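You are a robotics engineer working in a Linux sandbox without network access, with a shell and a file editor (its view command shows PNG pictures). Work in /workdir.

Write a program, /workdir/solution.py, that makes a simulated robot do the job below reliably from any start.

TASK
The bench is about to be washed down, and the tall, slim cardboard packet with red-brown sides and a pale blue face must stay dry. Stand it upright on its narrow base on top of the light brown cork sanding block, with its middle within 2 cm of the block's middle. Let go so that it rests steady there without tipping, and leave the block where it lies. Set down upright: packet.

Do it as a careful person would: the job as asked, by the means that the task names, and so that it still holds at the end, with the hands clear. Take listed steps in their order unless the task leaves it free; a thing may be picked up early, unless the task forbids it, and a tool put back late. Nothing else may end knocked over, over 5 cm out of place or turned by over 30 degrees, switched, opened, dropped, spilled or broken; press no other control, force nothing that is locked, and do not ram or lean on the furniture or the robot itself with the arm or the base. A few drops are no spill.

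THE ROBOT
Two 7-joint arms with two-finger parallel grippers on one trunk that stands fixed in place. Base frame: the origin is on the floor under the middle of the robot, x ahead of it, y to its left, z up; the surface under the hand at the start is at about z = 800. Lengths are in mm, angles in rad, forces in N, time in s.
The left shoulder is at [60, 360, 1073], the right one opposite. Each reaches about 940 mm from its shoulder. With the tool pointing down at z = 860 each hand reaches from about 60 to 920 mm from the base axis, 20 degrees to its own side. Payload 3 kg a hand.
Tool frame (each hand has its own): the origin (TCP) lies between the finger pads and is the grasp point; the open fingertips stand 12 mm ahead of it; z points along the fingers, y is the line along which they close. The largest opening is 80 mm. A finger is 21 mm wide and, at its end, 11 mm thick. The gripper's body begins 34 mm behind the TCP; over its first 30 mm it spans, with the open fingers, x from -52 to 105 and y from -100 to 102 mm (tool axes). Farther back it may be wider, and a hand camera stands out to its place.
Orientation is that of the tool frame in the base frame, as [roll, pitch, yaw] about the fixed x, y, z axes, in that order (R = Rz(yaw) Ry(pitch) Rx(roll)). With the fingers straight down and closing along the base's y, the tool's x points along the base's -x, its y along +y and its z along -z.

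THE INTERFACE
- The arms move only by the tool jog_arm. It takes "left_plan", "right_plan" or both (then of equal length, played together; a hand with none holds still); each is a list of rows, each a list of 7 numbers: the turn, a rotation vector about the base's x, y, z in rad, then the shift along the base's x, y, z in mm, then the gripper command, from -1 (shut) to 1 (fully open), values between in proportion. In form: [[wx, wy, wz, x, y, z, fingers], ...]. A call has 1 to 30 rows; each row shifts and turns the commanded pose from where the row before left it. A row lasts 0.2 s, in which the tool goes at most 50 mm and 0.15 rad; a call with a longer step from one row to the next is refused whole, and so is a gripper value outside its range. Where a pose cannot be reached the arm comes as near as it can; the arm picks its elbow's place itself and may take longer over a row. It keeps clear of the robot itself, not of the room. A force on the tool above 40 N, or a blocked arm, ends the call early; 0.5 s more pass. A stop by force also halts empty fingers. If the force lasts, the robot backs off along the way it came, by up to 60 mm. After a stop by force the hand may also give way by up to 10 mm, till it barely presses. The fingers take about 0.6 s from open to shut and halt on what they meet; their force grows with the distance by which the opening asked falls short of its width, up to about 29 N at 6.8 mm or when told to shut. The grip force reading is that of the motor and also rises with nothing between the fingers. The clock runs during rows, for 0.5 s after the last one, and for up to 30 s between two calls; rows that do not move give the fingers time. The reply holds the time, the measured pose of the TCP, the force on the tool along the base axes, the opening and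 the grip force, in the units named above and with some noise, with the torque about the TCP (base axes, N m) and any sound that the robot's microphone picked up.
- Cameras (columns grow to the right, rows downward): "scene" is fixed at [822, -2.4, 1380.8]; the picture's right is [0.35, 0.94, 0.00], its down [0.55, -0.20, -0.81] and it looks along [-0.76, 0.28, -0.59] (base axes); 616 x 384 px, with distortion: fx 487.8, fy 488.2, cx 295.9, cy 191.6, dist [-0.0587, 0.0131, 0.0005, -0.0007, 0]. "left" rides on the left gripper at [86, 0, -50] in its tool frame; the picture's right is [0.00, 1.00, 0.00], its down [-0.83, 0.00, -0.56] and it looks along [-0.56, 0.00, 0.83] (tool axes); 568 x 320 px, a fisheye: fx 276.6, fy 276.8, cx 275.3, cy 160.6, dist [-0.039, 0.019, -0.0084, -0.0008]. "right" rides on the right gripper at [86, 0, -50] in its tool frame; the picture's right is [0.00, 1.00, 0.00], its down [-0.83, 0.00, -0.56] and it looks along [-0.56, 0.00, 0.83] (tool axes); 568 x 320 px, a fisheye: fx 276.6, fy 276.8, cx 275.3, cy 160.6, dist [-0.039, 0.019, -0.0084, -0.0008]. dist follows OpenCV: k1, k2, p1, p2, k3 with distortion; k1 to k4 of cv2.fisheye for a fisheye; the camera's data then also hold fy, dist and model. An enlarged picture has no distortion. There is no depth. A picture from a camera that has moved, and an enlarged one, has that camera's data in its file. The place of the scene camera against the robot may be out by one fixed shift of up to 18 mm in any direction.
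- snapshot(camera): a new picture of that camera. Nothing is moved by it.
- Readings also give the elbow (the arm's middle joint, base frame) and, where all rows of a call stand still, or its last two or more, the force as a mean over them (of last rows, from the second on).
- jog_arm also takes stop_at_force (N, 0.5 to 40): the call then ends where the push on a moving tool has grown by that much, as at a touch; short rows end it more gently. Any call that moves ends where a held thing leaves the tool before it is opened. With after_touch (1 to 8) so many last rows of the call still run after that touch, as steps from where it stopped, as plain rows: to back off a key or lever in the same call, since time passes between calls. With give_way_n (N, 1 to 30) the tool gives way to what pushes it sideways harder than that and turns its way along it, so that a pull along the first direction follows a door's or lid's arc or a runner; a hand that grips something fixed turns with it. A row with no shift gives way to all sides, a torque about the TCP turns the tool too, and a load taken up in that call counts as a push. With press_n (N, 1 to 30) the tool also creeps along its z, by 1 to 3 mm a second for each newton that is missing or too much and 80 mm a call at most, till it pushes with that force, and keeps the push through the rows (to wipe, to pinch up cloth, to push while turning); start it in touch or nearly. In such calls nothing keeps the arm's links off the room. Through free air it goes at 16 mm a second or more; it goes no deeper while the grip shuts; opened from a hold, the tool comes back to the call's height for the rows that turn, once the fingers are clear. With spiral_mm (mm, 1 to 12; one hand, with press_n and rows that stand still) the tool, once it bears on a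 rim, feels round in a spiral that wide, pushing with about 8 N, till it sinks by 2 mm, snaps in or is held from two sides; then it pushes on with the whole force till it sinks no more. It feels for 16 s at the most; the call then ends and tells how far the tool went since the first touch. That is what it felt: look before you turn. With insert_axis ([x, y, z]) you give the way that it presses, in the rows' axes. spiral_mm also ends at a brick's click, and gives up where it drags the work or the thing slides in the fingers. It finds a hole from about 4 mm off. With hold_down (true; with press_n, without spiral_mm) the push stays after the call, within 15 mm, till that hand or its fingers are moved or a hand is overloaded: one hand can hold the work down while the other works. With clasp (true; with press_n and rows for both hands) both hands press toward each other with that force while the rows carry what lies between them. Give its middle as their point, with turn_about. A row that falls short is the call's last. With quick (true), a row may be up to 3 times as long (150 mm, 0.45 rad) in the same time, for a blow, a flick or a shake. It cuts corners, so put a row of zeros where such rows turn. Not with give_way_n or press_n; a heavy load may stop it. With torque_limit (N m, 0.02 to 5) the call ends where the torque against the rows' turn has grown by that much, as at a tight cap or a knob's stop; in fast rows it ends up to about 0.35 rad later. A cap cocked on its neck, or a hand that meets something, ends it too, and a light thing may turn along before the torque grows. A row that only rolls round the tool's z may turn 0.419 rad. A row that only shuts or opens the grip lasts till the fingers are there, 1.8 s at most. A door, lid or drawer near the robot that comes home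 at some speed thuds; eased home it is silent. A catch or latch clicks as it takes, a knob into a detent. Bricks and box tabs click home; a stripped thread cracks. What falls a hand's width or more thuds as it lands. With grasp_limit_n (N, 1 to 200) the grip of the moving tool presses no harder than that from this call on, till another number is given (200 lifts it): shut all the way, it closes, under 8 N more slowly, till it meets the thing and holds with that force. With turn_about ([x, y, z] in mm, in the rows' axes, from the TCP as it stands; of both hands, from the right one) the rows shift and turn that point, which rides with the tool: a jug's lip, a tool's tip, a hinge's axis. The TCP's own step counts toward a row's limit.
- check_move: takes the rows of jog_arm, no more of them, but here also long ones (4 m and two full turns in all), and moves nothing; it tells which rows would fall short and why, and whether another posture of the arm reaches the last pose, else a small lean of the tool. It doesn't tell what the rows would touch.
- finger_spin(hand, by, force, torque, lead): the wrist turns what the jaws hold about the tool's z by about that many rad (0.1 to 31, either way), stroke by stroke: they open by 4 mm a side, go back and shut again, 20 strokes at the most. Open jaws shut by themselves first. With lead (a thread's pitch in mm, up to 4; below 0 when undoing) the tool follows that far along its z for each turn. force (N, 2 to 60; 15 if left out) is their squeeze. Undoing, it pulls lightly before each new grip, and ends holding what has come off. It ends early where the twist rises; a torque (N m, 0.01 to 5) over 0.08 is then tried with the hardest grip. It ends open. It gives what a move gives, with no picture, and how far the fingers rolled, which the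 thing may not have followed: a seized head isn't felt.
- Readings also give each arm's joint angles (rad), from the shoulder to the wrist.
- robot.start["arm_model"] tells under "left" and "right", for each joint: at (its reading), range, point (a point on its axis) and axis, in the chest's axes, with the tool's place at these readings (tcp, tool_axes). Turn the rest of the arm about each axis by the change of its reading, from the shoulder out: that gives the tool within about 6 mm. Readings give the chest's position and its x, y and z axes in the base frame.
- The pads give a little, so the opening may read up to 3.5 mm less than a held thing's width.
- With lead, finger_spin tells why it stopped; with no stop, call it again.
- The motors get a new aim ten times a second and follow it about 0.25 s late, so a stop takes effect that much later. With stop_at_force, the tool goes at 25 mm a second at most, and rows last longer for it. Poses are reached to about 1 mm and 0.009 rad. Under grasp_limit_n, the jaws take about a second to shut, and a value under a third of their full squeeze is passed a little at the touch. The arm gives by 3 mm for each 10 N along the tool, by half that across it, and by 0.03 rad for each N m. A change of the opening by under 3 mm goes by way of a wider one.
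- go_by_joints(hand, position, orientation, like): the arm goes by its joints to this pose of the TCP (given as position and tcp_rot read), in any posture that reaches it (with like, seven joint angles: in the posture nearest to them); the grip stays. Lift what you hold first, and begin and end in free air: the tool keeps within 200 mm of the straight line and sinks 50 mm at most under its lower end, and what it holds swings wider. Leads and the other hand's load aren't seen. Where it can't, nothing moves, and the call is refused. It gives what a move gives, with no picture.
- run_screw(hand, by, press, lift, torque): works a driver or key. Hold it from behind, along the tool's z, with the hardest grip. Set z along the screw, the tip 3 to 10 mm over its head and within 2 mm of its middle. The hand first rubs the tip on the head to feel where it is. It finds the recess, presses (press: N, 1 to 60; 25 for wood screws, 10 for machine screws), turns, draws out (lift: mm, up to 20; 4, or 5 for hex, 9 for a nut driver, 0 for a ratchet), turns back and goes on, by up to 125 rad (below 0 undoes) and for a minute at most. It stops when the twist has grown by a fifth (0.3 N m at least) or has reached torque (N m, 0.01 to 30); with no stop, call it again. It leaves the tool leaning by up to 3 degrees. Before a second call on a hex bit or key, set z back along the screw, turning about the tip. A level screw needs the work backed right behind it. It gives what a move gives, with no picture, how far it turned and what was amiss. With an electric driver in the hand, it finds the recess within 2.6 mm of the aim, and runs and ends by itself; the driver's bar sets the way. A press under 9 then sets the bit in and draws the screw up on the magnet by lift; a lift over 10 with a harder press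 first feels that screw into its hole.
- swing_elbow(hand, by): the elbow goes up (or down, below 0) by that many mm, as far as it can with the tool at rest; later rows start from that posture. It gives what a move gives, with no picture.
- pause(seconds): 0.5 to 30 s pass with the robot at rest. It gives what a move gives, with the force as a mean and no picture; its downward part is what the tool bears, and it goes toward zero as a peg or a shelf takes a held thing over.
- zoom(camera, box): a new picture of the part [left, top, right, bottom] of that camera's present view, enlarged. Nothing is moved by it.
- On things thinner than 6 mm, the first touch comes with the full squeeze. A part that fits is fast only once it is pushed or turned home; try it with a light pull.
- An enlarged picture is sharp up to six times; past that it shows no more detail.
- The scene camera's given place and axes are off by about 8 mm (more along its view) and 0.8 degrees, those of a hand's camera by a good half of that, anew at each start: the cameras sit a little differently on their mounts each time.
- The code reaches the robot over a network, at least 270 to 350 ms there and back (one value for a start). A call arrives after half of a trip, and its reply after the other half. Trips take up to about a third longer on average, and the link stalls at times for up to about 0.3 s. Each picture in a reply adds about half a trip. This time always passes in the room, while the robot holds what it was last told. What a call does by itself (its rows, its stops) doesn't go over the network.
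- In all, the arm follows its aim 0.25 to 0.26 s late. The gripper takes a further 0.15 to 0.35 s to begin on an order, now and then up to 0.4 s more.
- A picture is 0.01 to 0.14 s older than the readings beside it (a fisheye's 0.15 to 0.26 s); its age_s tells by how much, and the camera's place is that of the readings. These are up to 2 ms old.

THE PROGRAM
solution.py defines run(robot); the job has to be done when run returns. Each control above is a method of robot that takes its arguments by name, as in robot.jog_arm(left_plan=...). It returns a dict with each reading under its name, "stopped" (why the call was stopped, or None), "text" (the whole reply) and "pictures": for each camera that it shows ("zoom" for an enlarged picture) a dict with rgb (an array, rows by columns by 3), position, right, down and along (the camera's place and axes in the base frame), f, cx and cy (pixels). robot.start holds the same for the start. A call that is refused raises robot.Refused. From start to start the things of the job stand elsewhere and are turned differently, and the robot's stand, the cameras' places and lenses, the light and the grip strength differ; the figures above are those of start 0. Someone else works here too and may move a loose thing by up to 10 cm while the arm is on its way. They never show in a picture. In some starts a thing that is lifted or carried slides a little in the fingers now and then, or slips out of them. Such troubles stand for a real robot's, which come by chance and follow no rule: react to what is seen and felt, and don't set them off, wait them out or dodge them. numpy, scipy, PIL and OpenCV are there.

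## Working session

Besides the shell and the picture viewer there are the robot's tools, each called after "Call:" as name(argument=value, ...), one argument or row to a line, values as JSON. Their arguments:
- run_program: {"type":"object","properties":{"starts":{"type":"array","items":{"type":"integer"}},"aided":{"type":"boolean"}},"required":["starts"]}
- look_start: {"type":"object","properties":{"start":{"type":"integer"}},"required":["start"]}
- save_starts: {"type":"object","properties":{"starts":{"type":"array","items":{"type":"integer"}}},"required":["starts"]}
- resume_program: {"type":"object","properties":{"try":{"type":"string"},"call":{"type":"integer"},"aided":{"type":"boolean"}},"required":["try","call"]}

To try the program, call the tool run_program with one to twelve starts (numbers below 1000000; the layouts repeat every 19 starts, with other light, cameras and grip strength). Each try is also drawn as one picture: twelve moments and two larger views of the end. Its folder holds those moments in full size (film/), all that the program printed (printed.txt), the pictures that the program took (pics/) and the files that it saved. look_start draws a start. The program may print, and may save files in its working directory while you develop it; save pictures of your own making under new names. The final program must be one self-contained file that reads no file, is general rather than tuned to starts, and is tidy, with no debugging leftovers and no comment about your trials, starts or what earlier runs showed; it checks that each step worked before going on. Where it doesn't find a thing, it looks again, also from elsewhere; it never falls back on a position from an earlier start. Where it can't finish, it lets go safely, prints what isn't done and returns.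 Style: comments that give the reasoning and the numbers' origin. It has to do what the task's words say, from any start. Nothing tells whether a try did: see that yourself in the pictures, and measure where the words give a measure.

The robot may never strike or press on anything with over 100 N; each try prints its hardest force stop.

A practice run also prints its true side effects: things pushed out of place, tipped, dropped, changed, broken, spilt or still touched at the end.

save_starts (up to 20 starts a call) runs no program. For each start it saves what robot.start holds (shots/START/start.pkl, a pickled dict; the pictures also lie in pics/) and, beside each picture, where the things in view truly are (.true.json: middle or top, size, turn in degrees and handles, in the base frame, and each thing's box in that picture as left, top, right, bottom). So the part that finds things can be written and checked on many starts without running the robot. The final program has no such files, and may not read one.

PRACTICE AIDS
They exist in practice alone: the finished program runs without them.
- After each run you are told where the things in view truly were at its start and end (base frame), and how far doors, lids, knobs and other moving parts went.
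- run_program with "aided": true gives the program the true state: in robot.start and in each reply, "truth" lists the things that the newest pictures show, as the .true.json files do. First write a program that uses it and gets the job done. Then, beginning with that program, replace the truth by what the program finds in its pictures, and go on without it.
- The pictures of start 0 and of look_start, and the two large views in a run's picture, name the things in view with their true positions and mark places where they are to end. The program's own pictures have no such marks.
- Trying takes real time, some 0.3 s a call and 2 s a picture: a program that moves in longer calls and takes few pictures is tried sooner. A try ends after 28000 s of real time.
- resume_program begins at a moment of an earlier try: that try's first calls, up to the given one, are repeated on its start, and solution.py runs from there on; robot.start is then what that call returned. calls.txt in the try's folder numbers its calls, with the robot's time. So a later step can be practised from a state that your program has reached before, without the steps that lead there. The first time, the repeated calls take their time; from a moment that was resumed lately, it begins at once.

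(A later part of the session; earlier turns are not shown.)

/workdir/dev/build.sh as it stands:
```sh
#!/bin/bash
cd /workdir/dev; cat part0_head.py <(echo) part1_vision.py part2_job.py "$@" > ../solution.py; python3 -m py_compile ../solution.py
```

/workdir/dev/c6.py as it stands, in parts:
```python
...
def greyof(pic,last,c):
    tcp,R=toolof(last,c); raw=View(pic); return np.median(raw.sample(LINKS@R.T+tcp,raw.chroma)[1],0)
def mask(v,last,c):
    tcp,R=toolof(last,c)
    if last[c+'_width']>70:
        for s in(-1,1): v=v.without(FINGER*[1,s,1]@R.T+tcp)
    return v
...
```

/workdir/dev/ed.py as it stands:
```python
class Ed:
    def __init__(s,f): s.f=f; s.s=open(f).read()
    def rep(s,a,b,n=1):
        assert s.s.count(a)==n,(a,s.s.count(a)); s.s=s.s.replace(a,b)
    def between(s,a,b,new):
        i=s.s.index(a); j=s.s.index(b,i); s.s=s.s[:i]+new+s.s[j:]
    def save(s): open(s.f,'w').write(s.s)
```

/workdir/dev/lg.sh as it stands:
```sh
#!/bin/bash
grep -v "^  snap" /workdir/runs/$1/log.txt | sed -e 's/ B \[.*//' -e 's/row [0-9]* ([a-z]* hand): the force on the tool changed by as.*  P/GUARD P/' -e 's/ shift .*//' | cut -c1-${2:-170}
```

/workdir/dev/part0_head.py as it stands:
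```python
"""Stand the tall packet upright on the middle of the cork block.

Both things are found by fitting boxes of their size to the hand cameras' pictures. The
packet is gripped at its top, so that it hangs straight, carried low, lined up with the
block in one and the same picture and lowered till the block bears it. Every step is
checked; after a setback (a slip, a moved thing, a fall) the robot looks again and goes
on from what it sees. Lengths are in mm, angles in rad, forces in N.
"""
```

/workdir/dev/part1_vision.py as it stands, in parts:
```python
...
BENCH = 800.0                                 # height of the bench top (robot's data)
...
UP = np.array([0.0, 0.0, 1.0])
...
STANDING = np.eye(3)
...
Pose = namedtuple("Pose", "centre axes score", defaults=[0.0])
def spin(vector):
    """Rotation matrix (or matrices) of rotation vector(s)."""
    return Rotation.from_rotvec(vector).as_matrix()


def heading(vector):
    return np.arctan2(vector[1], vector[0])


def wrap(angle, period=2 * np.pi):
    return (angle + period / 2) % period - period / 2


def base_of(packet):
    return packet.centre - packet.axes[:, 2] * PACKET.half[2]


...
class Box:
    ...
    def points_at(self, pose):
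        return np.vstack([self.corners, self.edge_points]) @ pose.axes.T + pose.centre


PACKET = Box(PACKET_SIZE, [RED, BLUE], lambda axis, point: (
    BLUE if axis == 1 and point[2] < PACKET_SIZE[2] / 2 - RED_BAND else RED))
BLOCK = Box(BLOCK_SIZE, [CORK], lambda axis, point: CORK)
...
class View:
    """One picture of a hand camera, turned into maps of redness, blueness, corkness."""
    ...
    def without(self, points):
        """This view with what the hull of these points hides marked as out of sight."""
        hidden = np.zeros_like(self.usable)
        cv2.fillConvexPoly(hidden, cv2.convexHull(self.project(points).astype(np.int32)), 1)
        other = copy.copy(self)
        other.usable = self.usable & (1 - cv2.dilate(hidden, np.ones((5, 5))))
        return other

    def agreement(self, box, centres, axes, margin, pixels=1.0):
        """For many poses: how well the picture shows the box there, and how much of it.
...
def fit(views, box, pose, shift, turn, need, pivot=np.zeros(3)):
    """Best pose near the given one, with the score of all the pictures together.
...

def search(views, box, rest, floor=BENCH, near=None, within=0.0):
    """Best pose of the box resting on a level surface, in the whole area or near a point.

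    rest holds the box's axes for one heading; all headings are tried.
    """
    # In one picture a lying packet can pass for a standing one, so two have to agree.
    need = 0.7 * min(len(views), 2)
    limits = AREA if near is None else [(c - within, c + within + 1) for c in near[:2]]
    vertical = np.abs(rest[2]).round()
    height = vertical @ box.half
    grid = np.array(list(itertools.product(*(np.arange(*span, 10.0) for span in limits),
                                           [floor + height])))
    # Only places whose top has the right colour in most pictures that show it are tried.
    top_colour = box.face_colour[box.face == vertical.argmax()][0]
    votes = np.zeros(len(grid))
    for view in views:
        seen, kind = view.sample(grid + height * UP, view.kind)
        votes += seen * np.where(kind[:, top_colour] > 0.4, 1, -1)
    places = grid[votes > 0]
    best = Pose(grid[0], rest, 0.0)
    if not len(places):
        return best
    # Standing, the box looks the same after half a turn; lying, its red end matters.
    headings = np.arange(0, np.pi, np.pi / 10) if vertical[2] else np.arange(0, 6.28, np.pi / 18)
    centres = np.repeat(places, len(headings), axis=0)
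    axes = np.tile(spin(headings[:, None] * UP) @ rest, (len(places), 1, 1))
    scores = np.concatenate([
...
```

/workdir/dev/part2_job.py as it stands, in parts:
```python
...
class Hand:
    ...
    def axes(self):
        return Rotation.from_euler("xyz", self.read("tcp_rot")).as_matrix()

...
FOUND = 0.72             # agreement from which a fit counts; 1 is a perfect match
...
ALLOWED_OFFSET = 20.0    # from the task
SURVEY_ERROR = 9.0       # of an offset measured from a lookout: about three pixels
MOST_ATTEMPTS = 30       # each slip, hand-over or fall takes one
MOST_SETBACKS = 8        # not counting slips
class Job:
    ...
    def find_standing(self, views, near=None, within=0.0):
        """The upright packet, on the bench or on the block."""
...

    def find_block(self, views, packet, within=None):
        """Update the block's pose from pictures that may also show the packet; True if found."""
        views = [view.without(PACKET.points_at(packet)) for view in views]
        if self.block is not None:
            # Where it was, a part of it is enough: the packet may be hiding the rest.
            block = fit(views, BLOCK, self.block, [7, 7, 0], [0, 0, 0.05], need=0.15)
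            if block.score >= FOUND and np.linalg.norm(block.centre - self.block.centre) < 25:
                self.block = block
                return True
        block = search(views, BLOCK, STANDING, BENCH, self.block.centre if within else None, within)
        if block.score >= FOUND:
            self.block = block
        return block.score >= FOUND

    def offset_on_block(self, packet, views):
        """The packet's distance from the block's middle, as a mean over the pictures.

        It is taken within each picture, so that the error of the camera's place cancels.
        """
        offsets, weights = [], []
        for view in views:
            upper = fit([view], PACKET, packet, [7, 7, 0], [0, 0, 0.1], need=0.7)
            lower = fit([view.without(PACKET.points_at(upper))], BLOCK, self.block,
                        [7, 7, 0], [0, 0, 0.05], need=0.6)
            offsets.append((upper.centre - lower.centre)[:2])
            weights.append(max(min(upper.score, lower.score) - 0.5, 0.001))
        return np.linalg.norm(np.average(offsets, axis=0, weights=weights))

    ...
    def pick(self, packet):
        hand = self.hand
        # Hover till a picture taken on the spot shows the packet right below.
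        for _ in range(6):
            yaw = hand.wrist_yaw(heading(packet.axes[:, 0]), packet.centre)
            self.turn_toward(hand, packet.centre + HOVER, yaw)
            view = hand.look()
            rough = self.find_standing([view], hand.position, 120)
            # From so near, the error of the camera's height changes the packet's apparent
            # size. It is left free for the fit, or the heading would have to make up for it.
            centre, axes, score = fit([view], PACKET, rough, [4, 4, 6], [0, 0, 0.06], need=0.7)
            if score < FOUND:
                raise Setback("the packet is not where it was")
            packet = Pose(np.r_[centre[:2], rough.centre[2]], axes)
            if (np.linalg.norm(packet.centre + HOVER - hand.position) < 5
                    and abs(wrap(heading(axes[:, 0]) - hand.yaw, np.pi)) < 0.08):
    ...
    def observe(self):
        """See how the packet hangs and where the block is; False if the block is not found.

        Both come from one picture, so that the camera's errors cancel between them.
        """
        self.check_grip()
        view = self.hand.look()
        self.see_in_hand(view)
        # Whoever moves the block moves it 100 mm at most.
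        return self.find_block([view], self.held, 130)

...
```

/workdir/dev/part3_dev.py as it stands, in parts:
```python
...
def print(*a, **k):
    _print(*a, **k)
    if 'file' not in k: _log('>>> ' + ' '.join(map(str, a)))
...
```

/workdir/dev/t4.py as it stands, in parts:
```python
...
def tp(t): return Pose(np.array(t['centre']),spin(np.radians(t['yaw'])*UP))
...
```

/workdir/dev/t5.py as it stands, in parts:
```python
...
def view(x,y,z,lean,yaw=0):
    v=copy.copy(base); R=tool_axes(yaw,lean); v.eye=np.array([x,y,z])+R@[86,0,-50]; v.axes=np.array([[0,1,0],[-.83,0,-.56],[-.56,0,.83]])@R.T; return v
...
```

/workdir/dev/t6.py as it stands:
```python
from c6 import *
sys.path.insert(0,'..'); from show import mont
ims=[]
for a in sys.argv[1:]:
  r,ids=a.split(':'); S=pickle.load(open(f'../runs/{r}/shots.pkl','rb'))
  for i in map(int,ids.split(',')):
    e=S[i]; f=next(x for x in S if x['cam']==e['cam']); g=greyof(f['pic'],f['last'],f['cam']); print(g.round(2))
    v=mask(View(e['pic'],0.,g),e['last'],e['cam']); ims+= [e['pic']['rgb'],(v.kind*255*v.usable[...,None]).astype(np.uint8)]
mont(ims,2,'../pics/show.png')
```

Call:
run_program(
  starts=[40,41,42,43,44,45],
  aided=true,
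)

```text
start 40: the program ran to its end; ended at 100 s after 39 calls; force stops 0; side effects: none; picture: runs/015_start40/film.png
truly, at the start (base frame, mm): lawn feed packet middle [298.0, -49.0, 931.0], turned -85.0 degrees; sanding block middle [468.0, -311.0, 815.0], turned 68.0 degrees; measuring tape hook middle [720.0, -59.0, 817.0], slid to 50.0 (shut 0.0, open 50.0); measuring tape middle [745.0, -1.0, 817.0], slid to 50.0 (shut 0.0, open 50.0); measuring tape middle [763.0, 46.0, 817.0], slid to 50.0 (shut 0.0, open 50.0); measuring tape middle [781.0, 93.0, 817.0], slid to 50.0 (shut 0.0, open 50.0)
truly, at the end (base frame, mm): lawn feed packet middle [466.0, -311.0, 961.0], turned -112.0 degrees; sanding block middle [468.0, -311.0, 815.0], turned 68.0 degrees
truly, parts that move: measuring tape hook slides from 0 (shut) to 50 (open) mm: 50 at the start, 50 to 50 on the way, 50 at the end; measuring tape slides from 0 (shut) to 50 (open) mm: 50 at the start, 50 to 50 on the way, 50 at the end; spray bottle trigger turns from 0 (shut) to 20 (open) degrees: -0 at the start, -0 to -0 on the way, -0 at the end
Done: the packet stands on the block, 14 mm from its middle.

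start 41: the program ran to its end; ended at 87 s after 35 calls; force stops 0; side effects: none; picture: runs/015_start41/film.png
truly, at the start (base frame, mm): lawn feed packet middle [415.0, 90.0, 931.0], turned -90.0 degrees; sanding block middle [448.0, -260.0, 815.0], turned -94.0 degrees; measuring tape middle [745.0, 49.0, 817.0], slid to 50.0 (shut 0.0, open 50.0); measuring tape middle [763.0, 96.0, 817.0], slid to 50.0 (shut 0.0, open 50.0); measuring tape hook middle [720.0, -9.0, 817.0], slid to 50.0 (shut 0.0, open 50.0); measuring tape middle [781.0, 143.0, 817.0], slid to 50.0 (shut 0.0, open 50.0); measuring tape middle [799.0, 189.0, 817.0], slid to 44.0 (shut 0.0, open 50.0); tape measure middle [842.0, 227.0, 817.0], turned -111.0 degrees; tape release button middle [869.0, 204.0, 817.0], slid to -0.0 (shut 0.0, open 3.0)
truly, at the end (base frame, mm): lawn feed packet middle [448.0, -262.0, 961.0], turned -92.0 degrees; sanding block middle [448.0, -260.0, 815.0], turned -94.0 degrees
truly, parts that move: measuring tape slides from 0 (shut) to 50 (open) mm: 50 at the start, 44 to 50 on the way, 50 at the end; measuring tape hook slides from 0 (shut) to 50 (open) mm: 50 at the start, 50 to 50 on the way, 50 at the end; tape release button slides from 0 (shut) to 3 (open) mm: -0 at the start, -0 to -0 on the way, -0 at the end; spray bottle trigger turns from 0 (shut) to 20 (open) degrees: -0 at the start, -0 to -0 on the way, -0 at the end
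Done: the packet stands on the block, 1 mm from its middle.

start 42: the program ran to its end; ended at 85 s after 35 calls; force stops 0; side effects: none; picture: runs/015_start42/film.png
truly, at the start (base frame, mm): lawn feed packet middle [517.0, 143.0, 931.0], turned 71.0 degrees; sanding block middle [396.0, -67.0, 815.0], turned 156.0 degrees; eraser middle [623.0, 425.0, 806.0], turned -155.0 degrees; measuring tape hook middle [720.0, -9.0, 817.0], slid to 50.0 (shut 0.0, open 50.0); twisted wire middle [900.0, -195.0, 840.0]; pencil middle [698.0, 475.0, 804.0], turned 172.0 degrees; measuring tape middle [799.0, 189.0, 817.0], slid to 44.0 (shut 0.0, open 50.0); measuring tape middle [781.0, 142.0, 817.0], slid to 50.0 (shut 0.0, open 50.0); tape measure middle [842.0, 226.0, 817.0], turned -111.0 degrees
truly, at the end (base frame, mm): lawn feed packet middle [395.0, -68.0, 961.0], turned 156.0 degrees; sanding block middle [396.0, -67.0, 815.0], turned 156.0 degrees
truly, parts that move: measuring tape hook slides from 0 (shut) to 50 (open) mm: 50 at the start, 50 to 50 on the way, 50 at the end; measuring tape slides from 0 (shut) to 50 (open) mm: 44 at the start, 0 to 50 on the way, 50 at the end; tape release button slides from 0 (shut) to 3 (open) mm: -0 at the start, -0 to -0 on the way, -0 at the end
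Done: the packet stands on the block, 4 mm from its middle.

start 43: the program ran to its end; ended at 169 s after 70 calls; force stops 0; side effects: none; picture: runs/015_start43/film.png
truly, at the start (base frame, mm): lawn feed packet middle [316.0, 153.0, 931.0], turned 149.0 degrees; sanding block middle [379.0, -40.0, 815.0], turned -102.0 degrees; spray bottle trigger middle [533.0, 669.0, 1025.0], turned to -0.0 degrees (shut 0.0, open 20.0); sponge middle [550.0, 459.0, 816.0]; measuring tape hook middle [670.0, -59.0, 817.0], slid to 50.0 (shut 0.0, open 50.0); twisted wire middle [850.0, -245.0, 840.0]; eraser middle [670.0, 344.0, 806.0], turned -155.0 degrees; spray bottle middle [540.0, 633.0, 935.0], turned -80.0 degrees; measuring tape middle [695.0, -1.0, 817.0], slid to 50.0 (shut 0.0, open 50.0); measuring tape middle [713.0, 46.0, 817.0], slid to 50.0 (shut 0.0, open 50.0); beeswax block middle [660.0, 544.0, 811.0], turned -168.0 degrees
truly, at the end (base frame, mm): lawn feed packet middle [379.0, -43.0, 961.0], turned -103.0 degrees; sanding block middle [379.0, -40.0, 815.0], turned -102.0 degrees
truly, parts that move: spray bottle trigger turns from 0 (shut) to 20 (open) degrees: -0 at the start, -0 to -0 on the way, -0 at the end; measuring tape hook slides from 0 (shut) to 50 (open) mm: 50 at the start, 50 to 50 on the way, 50 at the end; measuring tape slides from 0 (shut) to 50 (open) mm: 50 at the start, 44 to 50 on the way, 50 at the end
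Setback: the packet slipped out of the fingers.
Setback: the packet slipped out of the fingers.
Done: the packet stands on the block, 3 mm from its middle.

start 44: the program ran to its end; ended at 95 s after 37 calls; force stops 0; side effects: none; picture: runs/015_start44/film.png
truly, at the start (base frame, mm): lawn feed packet middle [384.0, 225.0, 931.0], turned -9.0 degrees; sanding block middle [468.0, -263.0, 815.0], turned -119.0 degrees; measuring tape middle [781.0, 142.0, 817.0], slid to 50.0 (shut 0.0, open 50.0); measuring tape middle [763.0, 96.0, 817.0], slid to 50.0 (shut 0.0, open 50.0); measuring tape middle [799.0, 189.0, 817.0], slid to 44.0 (shut 0.0, open 50.0); measuring tape middle [745.0, 49.0, 817.0], slid to 50.0 (shut 0.0, open 50.0); measuring tape hook middle [720.0, -9.0, 817.0], slid to 50.0 (shut 0.0, open 50.0); eraser middle [630.0, 425.0, 806.0], turned -155.0 degrees; twisted wire middle [900.0, -195.0, 840.0]; tape measure middle [842.0, 226.0, 817.0], turned -111.0 degrees; tape release button middle [869.0, 203.0, 817.0], slid to -0.0 (shut 0.0, open 3.0); pencil middle [705.0, 475.0, 804.0], turned 172.0 degrees
truly, at the end (base frame, mm): lawn feed packet middle [468.0, -264.0, 961.0], turned 61.0 degrees; sanding block middle [468.0, -263.0, 815.0], turned -119.0 degrees
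truly, parts that move: measuring tape slides from 0 (shut) to 50 (open) mm: 50 at the start, 44 to 50 on the way, 50 at the end; measuring tape hook slides from 0 (shut) to 50 (open) mm: 50 at the start, 50 to 50 on the way, 50 at the end; tape release button slides from 0 (shut) to 3 (open) mm: -0 at the start, -0 to -0 on the way, -0 at the end; spray bottle trigger turns from 0 (shut) to 20 (open) degrees: -0 at the start, -0 to -0 on the way, -0 at the end
Done: the packet stands on the block, 3 mm from its middle.

start 45: the program ran to its end; ended at 197 s after 84 calls; force stops 0; side effects: none; picture: runs/015_start45/film.png
truly, at the start (base frame, mm): lawn feed packet middle [416.0, 218.0, 931.0], turned -94.0 degrees; sanding block middle [455.0, -192.0, 815.0], turned -148.0 degrees; eraser middle [671.0, 375.0, 806.0], turned -155.0 degrees; measuring tape hook middle [720.0, -59.0, 817.0], slid to 50.0 (shut 0.0, open 50.0); measuring tape middle [799.0, 139.0, 817.0], slid to 44.0 (shut 0.0, open 50.0); sponge middle [551.0, 490.0, 816.0]; measuring tape middle [781.0, 92.0, 817.0], slid to 50.0 (shut 0.0, open 50.0); measuring tape middle [745.0, -1.0, 817.0], slid to 50.0 (shut 0.0, open 50.0); measuring tape middle [763.0, 46.0, 817.0], slid to 50.0 (shut 0.0, open 50.0); tape measure middle [842.0, 176.0, 817.0], turned -111.0 degrees; pencil middle [746.0, 425.0, 804.0], turned 172.0 degrees; twisted wire middle [900.0, -245.0, 840.0]
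truly, at the end (base frame, mm): lawn feed packet middle [454.0, -194.0, 961.0], turned -149.0 degrees; sanding block middle [454.0, -193.0, 815.0], turned -148.0 degrees
truly, parts that move: measuring tape hook slides from 0 (shut) to 50 (open) mm: 50 at the start, 50 to 50 on the way, 50 at the end; measuring tape slides from 0 (shut) to 50 (open) mm: 44 at the start, 44 to 50 on the way, 50 at the end; spray bottle trigger turns from 0 (shut) to 20 (open) degrees: -0 at the start, -0 to -0 on the way, -0 at the end
Setback: the block is not where it was.
Setback: no place was found to stand the packet.
Done: the packet stands on the block, 1 mm from its middle.
```

```bash
cd /workdir/dev; sed -e 's/ F\[/ F[/' ../runs/015_start45/log.txt | sed -e 's/row [0-9]* ([a-z]* hand): the force on the tool changed by as.*  P/GUARD P/' -e 's/ shift .*//' -e 's/ B \[.*//' | cut -c1-150 | head -95; echo; tail -14 ../runs/015_start40/log.txt | cut -c1-150
```

```text
3.1 survey/post/turn_toward r [340.0, -259.9, 1370.3] F[0.5, 0.3, -0.2] w80.0   P [416, 218, 931] -94 0
4.7 survey/post/rise l [558.9, 230.3, 1170.7] F[0.1, -0.9, -1.2] w79.8   P [416, 218, 931] -94 0
7.8 survey/post/turn_toward l [339.5, 260.2, 1369.0] F[0.5, 0.8, 0.7] w79.8   P [416, 218, 931] -94 0
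  snap0 left survey
  snap1 right survey
    find_standing: [414. 213. 931.] yaw 87 tilt 0.0 s=0.92 (0.9s)
    find_block: True [ 457. -193.  815.] yaw 34 tilt 0.0 s=0.95 (0.8s)
13.7 employ/post/turn_toward l [339.7, 559.7, 1300.0] F[0.5, 0.1, 0.4] w79.8   P [416, 218, 931] -94 0
### false packet [421. 157. 931.] yaw 112 tilt 0.0 s=0.92
18.6 pick/pick/turn_toward r [421.6, 157.2, 1120.3] F[0.7, 0.0, -0.4] w80.0   P [416, 218, 931] -94 0
  snap2 right pick/pick
    find_standing: [418. 215. 931.] yaw 87 tilt 0.0 s=0.92 (0.9s)
22.6 pick/pick/turn_toward r [416.3, 218.9, 1120.1] F[0.8, -0.2, 0.0] w80.0   P [416, 218, 931] -94 0
  snap3 right pick/pick
    find_standing: [416. 220. 931.] yaw 86 tilt 0.0 s=0.95 (0.5s)
28.9 pick/pick r [416.5, 219.3, 1036.0] F[-0.5, -0.3, 1.4] w80.0   P [416, 218, 931] -94 0
  snap4 right pick/pick
    see_in_hand: rel [ -2.    0.2 113.3] base [417. 220. 792.] tilt 0.6
32.8 pick/pick/set_fingers r [416.4, 219.3, 1035.7] F[0.3, 0.8, -0.3] w39.9   P [416, 218, 931] -94 0
  snap5 right pick/pick
    see_in_hand: rel [ -1.7  -0.4 113.2] base [417. 220. 792.] tilt 0.5
36.6 pick/pick r [416.2, 219.0, 1080.6] F[1.0, 0.1, -4.5] w39.9   P [416, 217, 976] -94 0
### false block [ 445. -261.  815.] yaw 0 tilt 0.0 s=0.95
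  snap6 right deliver/deliver/observe
    see_in_hand: rel [ -1.9  -0.  104.6] base [417. 220. 845.] tilt 0.3
    find_block: False [ 445. -261.  815.] yaw 0 tilt 0.0 s=0.95 (0.3s)
45.0 deliver/deliver/bring r [444.6, -176.0, 1080.8] F[0.1, 0.3, -5.5] w39.6   P [443, -176, 976] -179 0
  snap7 right deliver/deliver/observe
    see_in_hand: rel [ -2.6   3.  104.8] base [ 448. -172.  845.] tilt 0.3
    find_block: False [ 445. -261.  815.] yaw 0 tilt 0.0 s=0.95 (0.9s)
>>> Setback: the block is not where it was.
  snap8 right recover/put_aside/observe
    see_in_hand: rel [ -2.5   3.9 104.5] base [ 446. -171.  845.] tilt 0.6
    find_block: False [ 445. -261.  815.] yaw 0 tilt 0.0 s=0.95 (1.2s)
52.0 put_aside/lower_onto/load r [444.6, -175.9, 1080.8] F[0.0, -0.2, -4.6] w39.6   P [443, -176, 976] -179 0
54.8 put_aside/lower_onto/bring r [444.2, -176.0, 1065.7] F[1.1, 0.1, -3.0] w39.6 GUARD P [443, -176, 961] -179 0
56.4 recover/put_aside/lower_onto r [443.5, -176.1, 1065.6] F[0.2, -0.5, -0.2] w39.6   P [442, -176, 961] -179 0
57.8 put_aside/lower_onto/load r [443.4, -176.1, 1065.6] F[0.5, 0.4, -1.0] w39.6   P [442, -176, 961] -179 0
  snap9 right put_aside/lower_onto/observe
    see_in_hand: rel [ -2.8   3.9 105.1] base [ 445. -172.  829.] tilt 0.5
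    find_block: False [ 445. -261.  815.] yaw 0 tilt 0.0 s=0.95 (1.0s)
62.4 put_aside/lower_onto/bring r [444.1, -176.4, 1080.7] F[-0.5, 0.3, -5.3] w39.6   P [443, -176, 976] -179 0
  snap10 right recover/put_aside/observe
    see_in_hand: rel [ -3.2   4.2 104.8] base [ 447. -171.  845.] tilt 0.5
    find_block: False [ 445. -261.  815.] yaw 0 tilt 0.0 s=0.95 (0.9s)
66.3 put_aside/lower_onto/load r [444.2, -176.3, 1080.7] F[-0.2, 0.1, -5.6] w39.6   P [443, -176, 976] -179 0
69.0 put_aside/lower_onto/bring r [443.8, -176.2, 1065.7] F[0.0, -0.5, -2.8] w39.6 GUARD P [442, -176, 961] -180 0
70.7 recover/put_aside/lower_onto r [443.9, -176.1, 1065.7] F[0.1, -1.3, -1.1] w39.6   P [443, -176, 961] -179 0
72.1 put_aside/lower_onto/load r [443.9, -176.2, 1065.6] F[-0.5, 0.1, -1.0] w39.6   P [442, -176, 961] -180 0
  snap11 right put_aside/lower_onto/observe
    see_in_hand: rel [ -3.5   4.2 104.3] base [ 446. -172.  830.] tilt 0.6
    find_block: False [ 445. -261.  815.] yaw 0 tilt 0.0 s=0.95 (0.8s)
76.1 put_aside/lower_onto/bring r [443.5, -176.6, 1079.8] F[0.2, 0.0, -4.6] w39.6   P [442, -176, 975] -180 0
  snap12 right recover/put_aside/observe
    see_in_hand: rel [ -3.4   4.3 104.7] base [ 446. -172.  844.] tilt 0.4
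    find_block: False [ 445. -261.  815.] yaw 0 tilt 0.0 s=0.95 (1.1s)
80.1 put_aside/lower_onto/load r [443.6, -176.5, 1079.8] F[-0.2, -0.2, -5.7] w39.6   P [442, -176, 975] -180 0
82.7 put_aside/lower_onto/bring r [444.1, -175.9, 1065.7] F[1.2, 0.6, -2.5] w39.6 GUARD P [443, -176, 961] -180 0
84.3 recover/put_aside/lower_onto r [444.2, -175.8, 1065.6] F[0.4, 1.1, -0.5] w39.6   P [443, -175, 961] -180 0
85.7 put_aside/lower_onto/load r [444.2, -175.8, 1065.6] F[0.3, 0.2, 0.5] w39.6   P [443, -176, 961] -180 0
  snap13 right put_aside/lower_onto/observe
    see_in_hand: rel [ -3.2   4.6 104.5] base [ 446. -171.  830.] tilt 0.5
    find_block: False [ 445. -261.  815.] yaw 0 tilt 0.0 s=0.95 (1.1s)
90.0 put_aside/lower_onto/bring r [443.6, -176.0, 1079.8] F[0.7, -0.5, -4.7] w39.6   P [442, -176, 975] -180 0
  snap14 right recover/put_aside/observe
    see_in_hand: rel [ -2.9   4.2 104.4] base [ 446. -171.  844.] tilt 0.4
    find_block: False [ 445. -261.  815.] yaw 0 tilt 0.0 s=0.95 (1.0s)
94.0 put_aside/lower_onto/load r [443.7, -176.0, 1080.1] F[-0.2, -0.3, -5.2] w39.6   P [442, -176, 975] -180 0
96.6 put_aside/lower_onto/bring r [444.3, -176.1, 1065.5] F[-0.9, 0.5, -3.0] w39.6 GUARD P [443, -176, 961] -180 0
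98.2 recover/put_aside/lower_onto r [443.8, -176.2, 1065.6] F[0.3, -0.3, -0.3] w39.6   P [442, -176, 961] -180 0
99.6 put_aside/lower_onto/load r [443.6, -176.3, 1065.6] F[0.3, 0.4, 0.4] w39.6   P [442, -176, 961] -180 0
  snap15 right put_aside/lower_onto/observe
    see_in_hand: rel [ -2.7   4.7 104.7] base [ 446. -171.  830.] tilt 0.4
    find_block: False [ 445. -261.  815.] yaw 0 tilt 0.0 s=0.95 (0.8s)
103.8 put_aside/lower_onto/bring r [443.5, -176.6, 1079.9] F[-0.4, 0.4, -5.1] w39.6   P [442, -176, 976] -180 0
>>> Setback: no place was found to stand the packet.
105.6 recover/put_back/rise r [443.7, -175.5, 1092.3] F[0.0, 0.6, -4.4] w39.6   P [442, -175, 988] -180 0
112.0 recover/put_back r [416.8, 219.0, 1091.8] F[0.4, -1.0, -5.2] w39.6   P [417, 217, 987] -94 0
115.9 recover/put_back r [416.5, 218.7, 1035.9] F[-0.2, 0.1, -3.4] w39.6 GUARD P [417, 217, 931] -94 0
117.5 put_back/let_go/set_fingers r [416.5, 218.7, 1035.9] F[0.0, 0.1, 0.4] w79.8   P [417, 217, 931] -94 0
120.5 put_back/let_go/rise r [416.1, 219.0, 1120.4] F[1.0, -0.9, 0.5] w79.8   P [417, 217, 931] -94 0
122.7 recover/rise r [416.6, 219.3, 1169.8] F[-0.4, -0.1, 0.0] w79.8   P [417, 217, 931] -94 0
123.9 recover/set_fingers r [416.6, 219.3, 1170.0] F[-0.7, 0.1, 1.5] w79.8   P [417, 217, 931] -94 0
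128.1 survey/post/turn_toward r [339.4, -260.4, 1370.5] F[-0.2, -0.5, 0.5] w79.8   P [417, 217, 931] -94 0
131.1 survey/post/turn_toward l [338.9, 259.2, 1369.3] F[-0.5, 0.4, 0.9] w79.8   P [417, 217, 931] -94 0
  snap16 left survey
  snap17 right survey
    find_standing: [416. 213. 931.] yaw 85 tilt 0.0 s=0.92 (0.9s)
    find_block: True [ 460. -193.  815.] yaw 34 tilt 0.0 s=0.95 (1.3s)
137.3 employ/post/turn_toward l [340.9, 561.1, 1299.7] F[1.0, -0.5, 0.6] w79.8   P [417, 217, 931] -94 0
141.6 pick/pick/turn_toward r [414.3, 213.2, 1119.3] F[-0.5, -0.1, 0.4] w79.8   P [417, 217, 931] -94 0
  snap18 right pick/pick
    find_standing: [417. 220. 931.] yaw 86 tilt 0.0 s=0.96 (0.5s)
144.5 pick/pick/turn_toward r [417.3, 218.4, 1120.4] F[-0.4, -1.3, -0.4] w79.8   P [417, 217, 931] -94 0
  snap19 right pick/pick

  snap12 right deliver/lower_onto/observe
    see_in_hand: rel [ -1.5   0.2 110.8] base [ 464. -316.  831.] tilt 1.0 shift [ 0.   4.2 -4.7] (1.0s)
    find_block: True [ 466. -317.  815.] yaw 67 tilt 0.0 s=0.98 (0.2s)
86.8 deliver/let_go/set_fingers r [464.2, -314.3, 1072.8] F[0.2, 0.1, 0.5] w79.7   P [466, -311, 961] -112 0 B [468, -311, 815] 68
89.9 deliver/let_go/rise r [464.7, -313.6, 1156.1] F[-0.3, 0.5, 0.5] w79.7   P [466, -311, 961] -112 0 B [468, -311, 815] 68
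91.5 survey/post/rise r [464.6, -313.4, 1170.2] F[-0.5, 0.4, -1.0] w79.7   P [466, -311, 961] -112 0 B [468, -311, 815] 68
95.2 survey/post/turn_toward r [340.6, -258.9, 1369.2] F[1.0, 0.0, -0.1] w79.7   P [466, -311, 961] -112 0 B [468, -311, 815] 68
98.3 survey/post/turn_toward l [338.8, 259.5, 1370.1] F[-0.2, -0.2, 0.8] w80.1   P [466, -311, 961] -112 0 B [468, -311, 815] 68
  snap13 left survey
  snap14 right survey
    find_standing: [ 463. -313.  961.] yaw 63 tilt 0.0 s=0.91 (2.4s)
    find_block: True [ 476. -317.  815.] yaw 52 tilt 0.0 s=0.85 (0.5s)
    offset_on_block: 13.8 (1.2s)
>>> Done: the packet stands on the block, 14 mm from its middle.
```

```bash
cd /workdir/dev; python3 t6.py 015_start45:6,7 015_start40:13,14
```

```text
[-0.01 -0.05]
[-0.01 -0.05]
[-0.03 -0.  ]
[0.03 0.03]
```

View /workdir/pics/show.png

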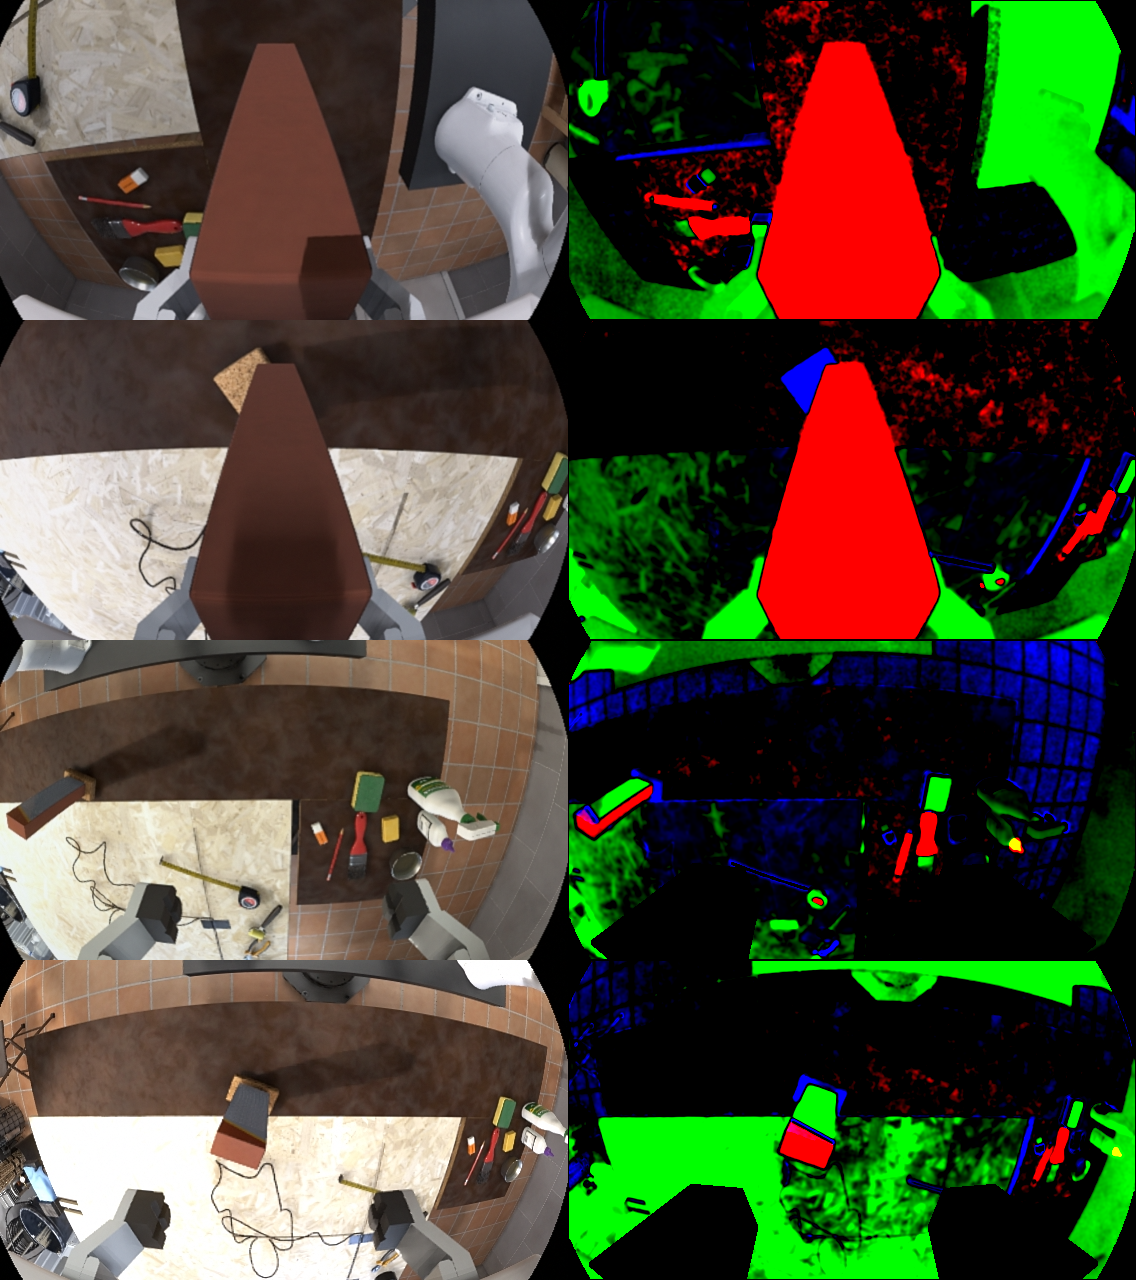

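```bash
cd /workdir/dev; cat > c9.py <<'E'
from c6 import *
def load(r):
    S=pickle.load(open(f'../runs/{r}/shots.pkl','rb')); G={}
    for e in S:
        if e['cam'] not in G: G[e['cam']]=greyof(e['pic'],e['last'],e['cam'])
    return S,lambda e: mask(View(e['pic'],0.,G[e['cam']]),e['last'],e['cam'])
def cases():
    for f in sorted(glob.glob('../runs/0*/shots.pkl')):
        r=f.split('/')[2]
        if r[:3] not in('006','010','015'): continue
        S,V=load(r); n=0
        for i in range(len(S)-1,0,-1):
            e=S[i]
            if 'survey' in e['who'] and e['cam']=='right' and 'survey' in S[i-1]['who'] and abs(e['T']['lawn feed packet']['centre'][2]-961)<3 and n<2:
                n+=1; yield r,i
def one(a):
    r,i=a; S,V=load(r); T=S[i]['T']; P=tp(T['lawn feed packet']); K=tp(T['sanding block']); out=f"{r}:{i} true {(P.centre-K.centre)[:2]}"
    for e in S[i-1:i+1]:
        v=V(e); up=fit([v],PACKET,P,[7,7,0],[0,0,.1],.7); vb=v.without(PACKET.points_at(up))
        out+=f" | {up.score:.2f}"
        for turn in(.05,0):
            lo=fit([vb],BLOCK,K,[7,7,0],[0,0,turn],.6)
            out+=f" {((up.centre-lo.centre)-(P.centre-K.centre))[:2].round()} {np.degrees(wrap(heading(lo.axes[:,0])-heading(K.axes[:,0]),np.pi)):.0f} s{lo.score:.2f}"
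    return out
if __name__=='__main__':
    from multiprocessing import Pool
    with Pool() as p:
        for o in p.map(one,list(cases())): print(o)
E
python3 c9.py
```

```text
006_start16:106 true [-1. -3.] | 0.78 [ 0. -5.] 3 s0.77 [ 1. -5.] 0 s0.87 | 0.88 [3. 6.] -3 s0.97 [3. 6.] 0 s0.96
006_start16:104 true [-1. -3.] | 0.85 [-0.  1.] 3 s0.88 [0. 2.] 0 s0.91 | 0.90 [-1.  4.] 2 s0.93 [-2.  4.] 0 s0.92
006_start35:145 true [ 3. -1.] | 0.81 [ 2. -0.] 4 s0.93 [ 1. -0.] 0 s0.92 | 0.79 [-5. -2.] 1 s0.90 [-5. -2.] 0 s0.92
006_start35:137 true [ 1. -1.] | 0.85 [-0.  3.] 4 s0.90 [-1.  2.] 0 s0.93 | 0.83 [-4. -2.] -1 s0.90 [-5. -2.] 0 s0.86
006_start4:12 true [-2. -1.] | 0.91 [-0.  3.] -1 s0.94 [0. 3.] 0 s0.94 | 0.91 [-4.  3.] -0 s0.74 [-4.  3.] 0 s0.75
010_start21:22 true [ 0. -4.] | 0.92 [-1.  3.] 2 s0.76 [-2.  3.] 0 s0.77 | 0.81 [-1. -2.] -0 s0.88 [-1. -2.] 0 s0.88
010_start24:19 true [ 0. -1.] | 0.95 [-3.  6.] 5 s0.67 [-0.  4.] 0 s0.73 | 0.90 [-4.  1.] 0 s0.72 [-4.  1.] 0 s0.72
010_start25:40 true [ 0. -3.] | 0.93 [-3.  7.] 5 s0.67 [-4.  7.] 0 s0.69 | 0.81 [1. 3.] -1 s0.92 [1. 3.] 0 s0.92
010_start26:20 true [ 1. -1.] | 0.83 [-8. 11.] -3 s0.48 [-7. 11.] 0 s0.43 | 0.85 [-4.  3.] -0 s0.71 [-4.  3.] 0 s0.71
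010_start27:21 true [-1. -2.] | 0.94 [-9.  4.] 0 s0.87 [-8.  4.] 0 s0.87 | 0.93 [4. 0.] -2 s0.97 [4. 0.] 0 s0.97
015_start40:14 true [-2.  0.] | 0.88 [-8. 14.] 6 s0.53 [-3. 11.] 0 s0.52 | 0.91 [-3.  8.] -5 s0.71 [-9.  1.] 0 s0.53
015_start41:12 true [ 0. -2.] | 0.91 [-2. 11.] -2 s0.65 [-2. 11.] 0 s0.59 | 0.91 [-1.  3.] 1 s0.85 [-1.  3.] 0 s0.83
015_start42:12 true [-1. -1.] | 0.92 [ 0. 14.] -11 s0.60 [-1.  6.] 0 s0.81 | 0.94 [-1.  2.] 2 s0.96 [-1.  2.] 0 s0.95
015_start43:25 true [ 0. -3.] | 0.94 [-3.  7.] 2 s0.68 [-2.  6.] 0 s0.71 | 0.91 [-4.  2.] -2 s0.71 [-3.  1.] 0 s0.73
015_start44:13 true [ 0. -1.] | 0.80 [-4.  0.] 6 s0.71 [-4. -1.] 0 s0.84 | 0.91 [-3. -2.] 0 s0.61 [-3. -2.] 0 s0.61
015_start45:27 true [ 0. -1.] | 0.91 [-2.  4.] 2 s0.73 [-2.  5.] 0 s0.69 | 0.89 [-2.  2.] -6 s0.90 [ 0. -0.] 0 s0.95
```

```bash
cd /workdir/dev; cat > c10.py <<'E'
from c9 import *
def one(a):
    r,i=a; S,V=load(r); T=S[i]['T']; P=tp(T['lawn feed packet']); K=tp(T['sanding block']); res=[]
    for mode in range(4):
        O=[];W=[]
        for e in S[i-1:i+1]:
            v=V(e); up=fit([v],PACKET,P,[7,7,0],[0,0,.1],.7)
            if mode&1: up=fit([v],PACKET,up,[4,4,0],[.02,.02,.05],.7,np.array([0,0,-131.]))
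            base=base_of(up); vb=v.without(PACKET.points_at(up))
            K0=Pose(K.centre+(base-base_of(P))*[1,1,0],K.axes) if mode&2 else K
            lo=fit([vb],BLOCK,K0,[7,7,0],[0,0,.05],.6)
            O.append(((base-lo.centre)-(P.centre-K.centre))[:2]); W.append(max(min(up.score,lo.score)-.5,.001))
        res.append(np.linalg.norm(np.average(O,axis=0,weights=W)))
    return res
if __name__=='__main__':
    from multiprocessing import Pool
    with Pool() as p: A=np.array(p.map(one,list(cases())))
    print(A.T.round())
E
python3 c10.py
```

```text
[[ 2.  3.  2.  2.  3.  1.  5.  4.  4.  3.  9.  6.  4.  6.  3.  4.]
 [ 4.  1.  0.  1.  3.  2.  4.  2.  3.  0. 13.  3.  5.  3.  2.  3.]
 [ 2.  3.  2.  2.  3.  1.  5.  4.  5.  3. 13.  6.  4.  6.  3.  4.]
 [ 4.  1.  0.  1.  3.  2.  4.  2.  4.  0.  6.  2.  3.  3.  2.  3.]]
```

```bash
cd /workdir/dev; python3 - <<'E'
from ed import Ed
e=Ed('part1_vision.py')
e.rep('''def search(views, box, rest, floor=BENCH, near=None, within=0.0):''','''def search(views, box, rest, floor=BENCH, near=None, within=0.0, share=0.7):''')
e.rep('''    rest holds the box's axes for one heading; all headings are tried.
''','''    rest holds the box's axes for one heading; all headings are tried. share is how much
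    of the box a picture should show.
''')
e.rep("need = 0.7 * min(len(views), 2)","need = share * min(len(views), 2)")
e.rep('''    # Only places whose top has the right colour in most pictures that show it are tried.
''','''    # Only places whose top has the right colour in most pictures that show it are tried;
    # in a small area also the hidden ones.
''')
e.rep("places = grid[votes > 0]","places = grid[votes >= (1 if near is None else 0)]")
e.save()
e=Ed('part2_job.py')
e.between('''    def find_block(self''','''    def offset_on_block''','''    def find_block(self, views, packet, anywhere=True):
        """Update the block's pose from pictures that may also show the packet; True if found."""
        views = [view.without(PACKET.points_at(packet)) for view in views]
        # In or near its old place, a part of it is enough: the packet may hide the rest.
        if self.block is not None:
            block = fit(views, BLOCK, self.block, [7, 7, 0], [0, 0, 0.05], need=0.15)
            if block.score >= FOUND and np.linalg.norm(block.centre - self.block.centre) < 25:
                self.block = block
                return True
        if anywhere:
            block = search(views, BLOCK, STANDING)
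        else:
            block = search(views, BLOCK, STANDING, BENCH, self.block.centre, MOVED, share=0.35)
        if block.score >= FOUND:
            self.block = block
        return block.score >= FOUND

''')
e.rep('''        # Whoever moves the block moves it 100 mm at most.
        return self.find_block([view], self.held, 130)''','''        return self.find_block([view], self.held, anywhere=False)''')
e.rep("self.find_standing([view], hand.position, 120)","self.find_standing([view], hand.position, MOVED)")
e.rep('''SURVEY_ERROR = 9.0       # of an offset measured from a lookout: about three pixels
''','''SURVEY_ERROR = 12.0      # of an offset measured from a lookout: about four pixels
MOVED = 130.0            # someone may move a thing by 100 mm; the rest is for errors
''')
e.save()
E
./build.sh; cat > c11.py <<'E'
from c9 import *
sys.path.insert(0,'..'); import solution as Z
def cases():
    for f in sorted(glob.glob('../runs/0*/shots.pkl')):
        r=f.split('/')[2]
        if r[:3] not in('006','015'): continue
        S=pickle.load(open(f,'rb'))
        ids=[i for i,e in enumerate(S) if 'observe' in e['who'] and e['last'][e['cam']+'_width']>30]
        for i in ids[:5]: yield r,i
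def one(a):
    r,i=a; S,V=load(r); e=S[i]; T=e['T']; P=tp(T['lawn feed packet']); K=tp(T['sanding block']); v=V(e); rng=np.random.default_rng(i)
    up=fit([v],PACKET,P,[5,5,6],[.02,.02,.03],.3)
    sight=v.without(PACKET.points_at(up)).agreement(BLOCK,K.centre[None],K.axes[None],3.)[1][0]
    out=[]
    for k in range(3):
        a=rng.uniform(0,6.28); d=(30,60,100)[k]
        J=Z.Job.__new__(Z.Job); J.block=Pose(K.centre+d*np.array([np.cos(a),np.sin(a),0]),spin(rng.uniform(-.6,.6)*UP)@K.axes)
        t=time.process_time(); ok=J.find_block([v],up,False); t=time.process_time()-t
        out.append(f"{np.linalg.norm(J.block.centre-K.centre):3.0f}/{np.degrees(wrap(heading(J.block.axes[:,0])-heading(K.axes[:,0]),np.pi)):3.0f}/{J.block.score:.2f}" if ok else '     -      ')
    return sight,f"{r}:{i} sight {sight:.2f} "+' | '.join(out)+f" {t:.1f}s"
if __name__=='__main__':
    from multiprocessing import Pool
    with Pool() as p:
        for s,o in sorted(p.map(one,list(cases()))): print(o)
E
python3 c11.py
```

```text
006_start16:5 sight 0.00      -       |      -       |      -       2.3s
006_start35:6 sight 0.00      -       |      -       |      -       2.4s
006_start4:6 sight 0.00      -       |      -       |      -       2.2s
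015_start40:6 sight 0.00      -       |      -       |      -       2.3s
015_start41:6 sight 0.00      -       |      -       |      -       2.3s
015_start45:6 sight 0.00      -       |      -       |      -       2.4s
015_start42:6 sight 0.12      -       |      -       |      -       2.2s
006_start35:18 sight 0.23      -       |      -       |      -       1.3s
006_start35:8 sight 0.25      -       |      -       |      -       2.1s
006_start16:17 sight 0.32  11/ -8/0.80 |      -       |  24/ 89/0.74 1.0s
006_start16:7 sight 0.32  28/-86/0.81 |  27/-86/0.81 |  27/-86/0.81 1.6s
006_start35:7 sight 0.40   4/-19/0.94 |   3/-18/0.94 |   4/-19/0.94 1.4s
006_start16:6 sight 0.42  11/-15/0.97 |   8/ -3/0.96 |   8/ -3/0.96 1.5s
015_start45:9 sight 0.42  13/-16/0.83 |   3/ -1/0.97 |   3/ -1/0.97 1.2s
015_start45:10 sight 0.43  16/-19/0.84 |   4/ -1/0.96 |   4/ -2/0.97 1.5s
015_start45:7 sight 0.45   3/ -1/0.97 |   3/ -1/0.97 |   3/ -1/0.97 1.1s
015_start45:8 sight 0.45   3/ -1/0.97 |   3/ -1/0.97 |   3/ -1/0.97 1.2s
015_start42:7 sight 0.52   6/  1/0.96 |   5/  1/0.96 |   5/  1/0.96 1.7s
015_start44:10 sight 0.55  13/-16/0.89 |   9/  0/0.97 |   9/  0/0.97 1.1s
015_start42:10 sight 0.57   3/ -0/0.97 |   3/ -0/0.97 |   3/ -0/0.97 1.1s
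015_start42:9 sight 0.57   3/ -0/0.97 |   3/ -0/0.97 |   3/ -0/0.97 1.1s
015_start43:21 sight 0.57   3/ -1/0.97 |   3/ -0/0.96 |   3/ -0/0.96 1.0s
015_start44:9 sight 0.57   9/ -1/0.98 |   9/ -1/0.98 |  87/ 11/0.76 0.2s
015_start41:10 sight 0.58  15/-19/0.86 |   1/ -1/0.97 |   1/ -1/0.97 1.1s
015_start41:9 sight 0.58   2/  0/0.97 |   2/  0/0.97 |   2/ -0/0.97 1.2s
015_start43:18 sight 0.58   9/ -0/0.97 |   9/ -0/0.97 |   9/ -0/0.97 2.3s
015_start43:22 sight 0.58   3/  1/0.98 |   3/  1/0.98 |   3/  1/0.98 0.9s
006_start4:9 sight 0.60   9/ -1/0.98 |   9/ -1/0.98 |   9/ -1/0.98 1.0s
015_start41:7 sight 0.62   5/ -1/0.97 |   5/ -1/0.97 |   5/ -1/0.97 1.5s
015_start40:10 sight 0.68  15/-21/0.82 |   5/ -4/0.85 |   5/ -0/0.86 1.8s
015_start44:7 sight 0.68   8/  1/0.97 |   8/  0/0.97 |   8/ -0/0.97 2.0s
015_start44:8 sight 0.68   6/ -0/0.95 |   6/  0/0.95 |   6/  0/0.95 1.9s
015_start40:9 sight 0.72   6/  1/0.89 |   5/  0/0.89 |   5/  0/0.89 1.0s
015_start41:8 sight 0.73   4/  1/0.97 |   4/  1/0.97 |   4/  1/0.97 1.7s
015_start43:20 sight 0.77   3/  0/0.97 |   3/  0/0.97 |   3/  0/0.97 1.8s
015_start42:8 sight 0.78   3/ -0/0.97 |   3/ -0/0.97 |   3/ -0/0.97 1.8s
015_start43:19 sight 0.83   5/  0/0.86 |   5/  1/0.86 |   5/  0/0.86 1.8s
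006_start4:8 sight 0.90   8/  1/0.96 |   9/  1/0.96 |   8/  1/0.96 1.5s
006_start16:26 sight 1.00  15/ -1/0.86 |  15/ -1/0.86 |  15/ -1/0.86 1.0s
006_start35:19 sight 1.00   4/  1/0.86 |   4/  0/0.86 |   4/  1/0.86 1.5s
006_start4:7 sight 1.00   4/-11/0.95 |   4/-10/0.96 |   4/-11/0.95 0.8s
015_start40:7 sight 1.00  10/  5/0.78 |  10/  5/0.78 |  10/  6/0.78 1.4s
015_start40:8 sight 1.00      -       |      -       |      -       0.6s
015_start44:6 sight 1.00  10/  2/0.88 |  10/  3/0.88 |  10/  3/0.88 0.5s
```

```bash
cd /workdir/dev; python3 t6.py 015_start40:7,8 006_start4:7 006_start35:7
```

```text
[0.03 0.03]
[0.03 0.03]
[-0. -0.]
[-0.05 -0.07]
```

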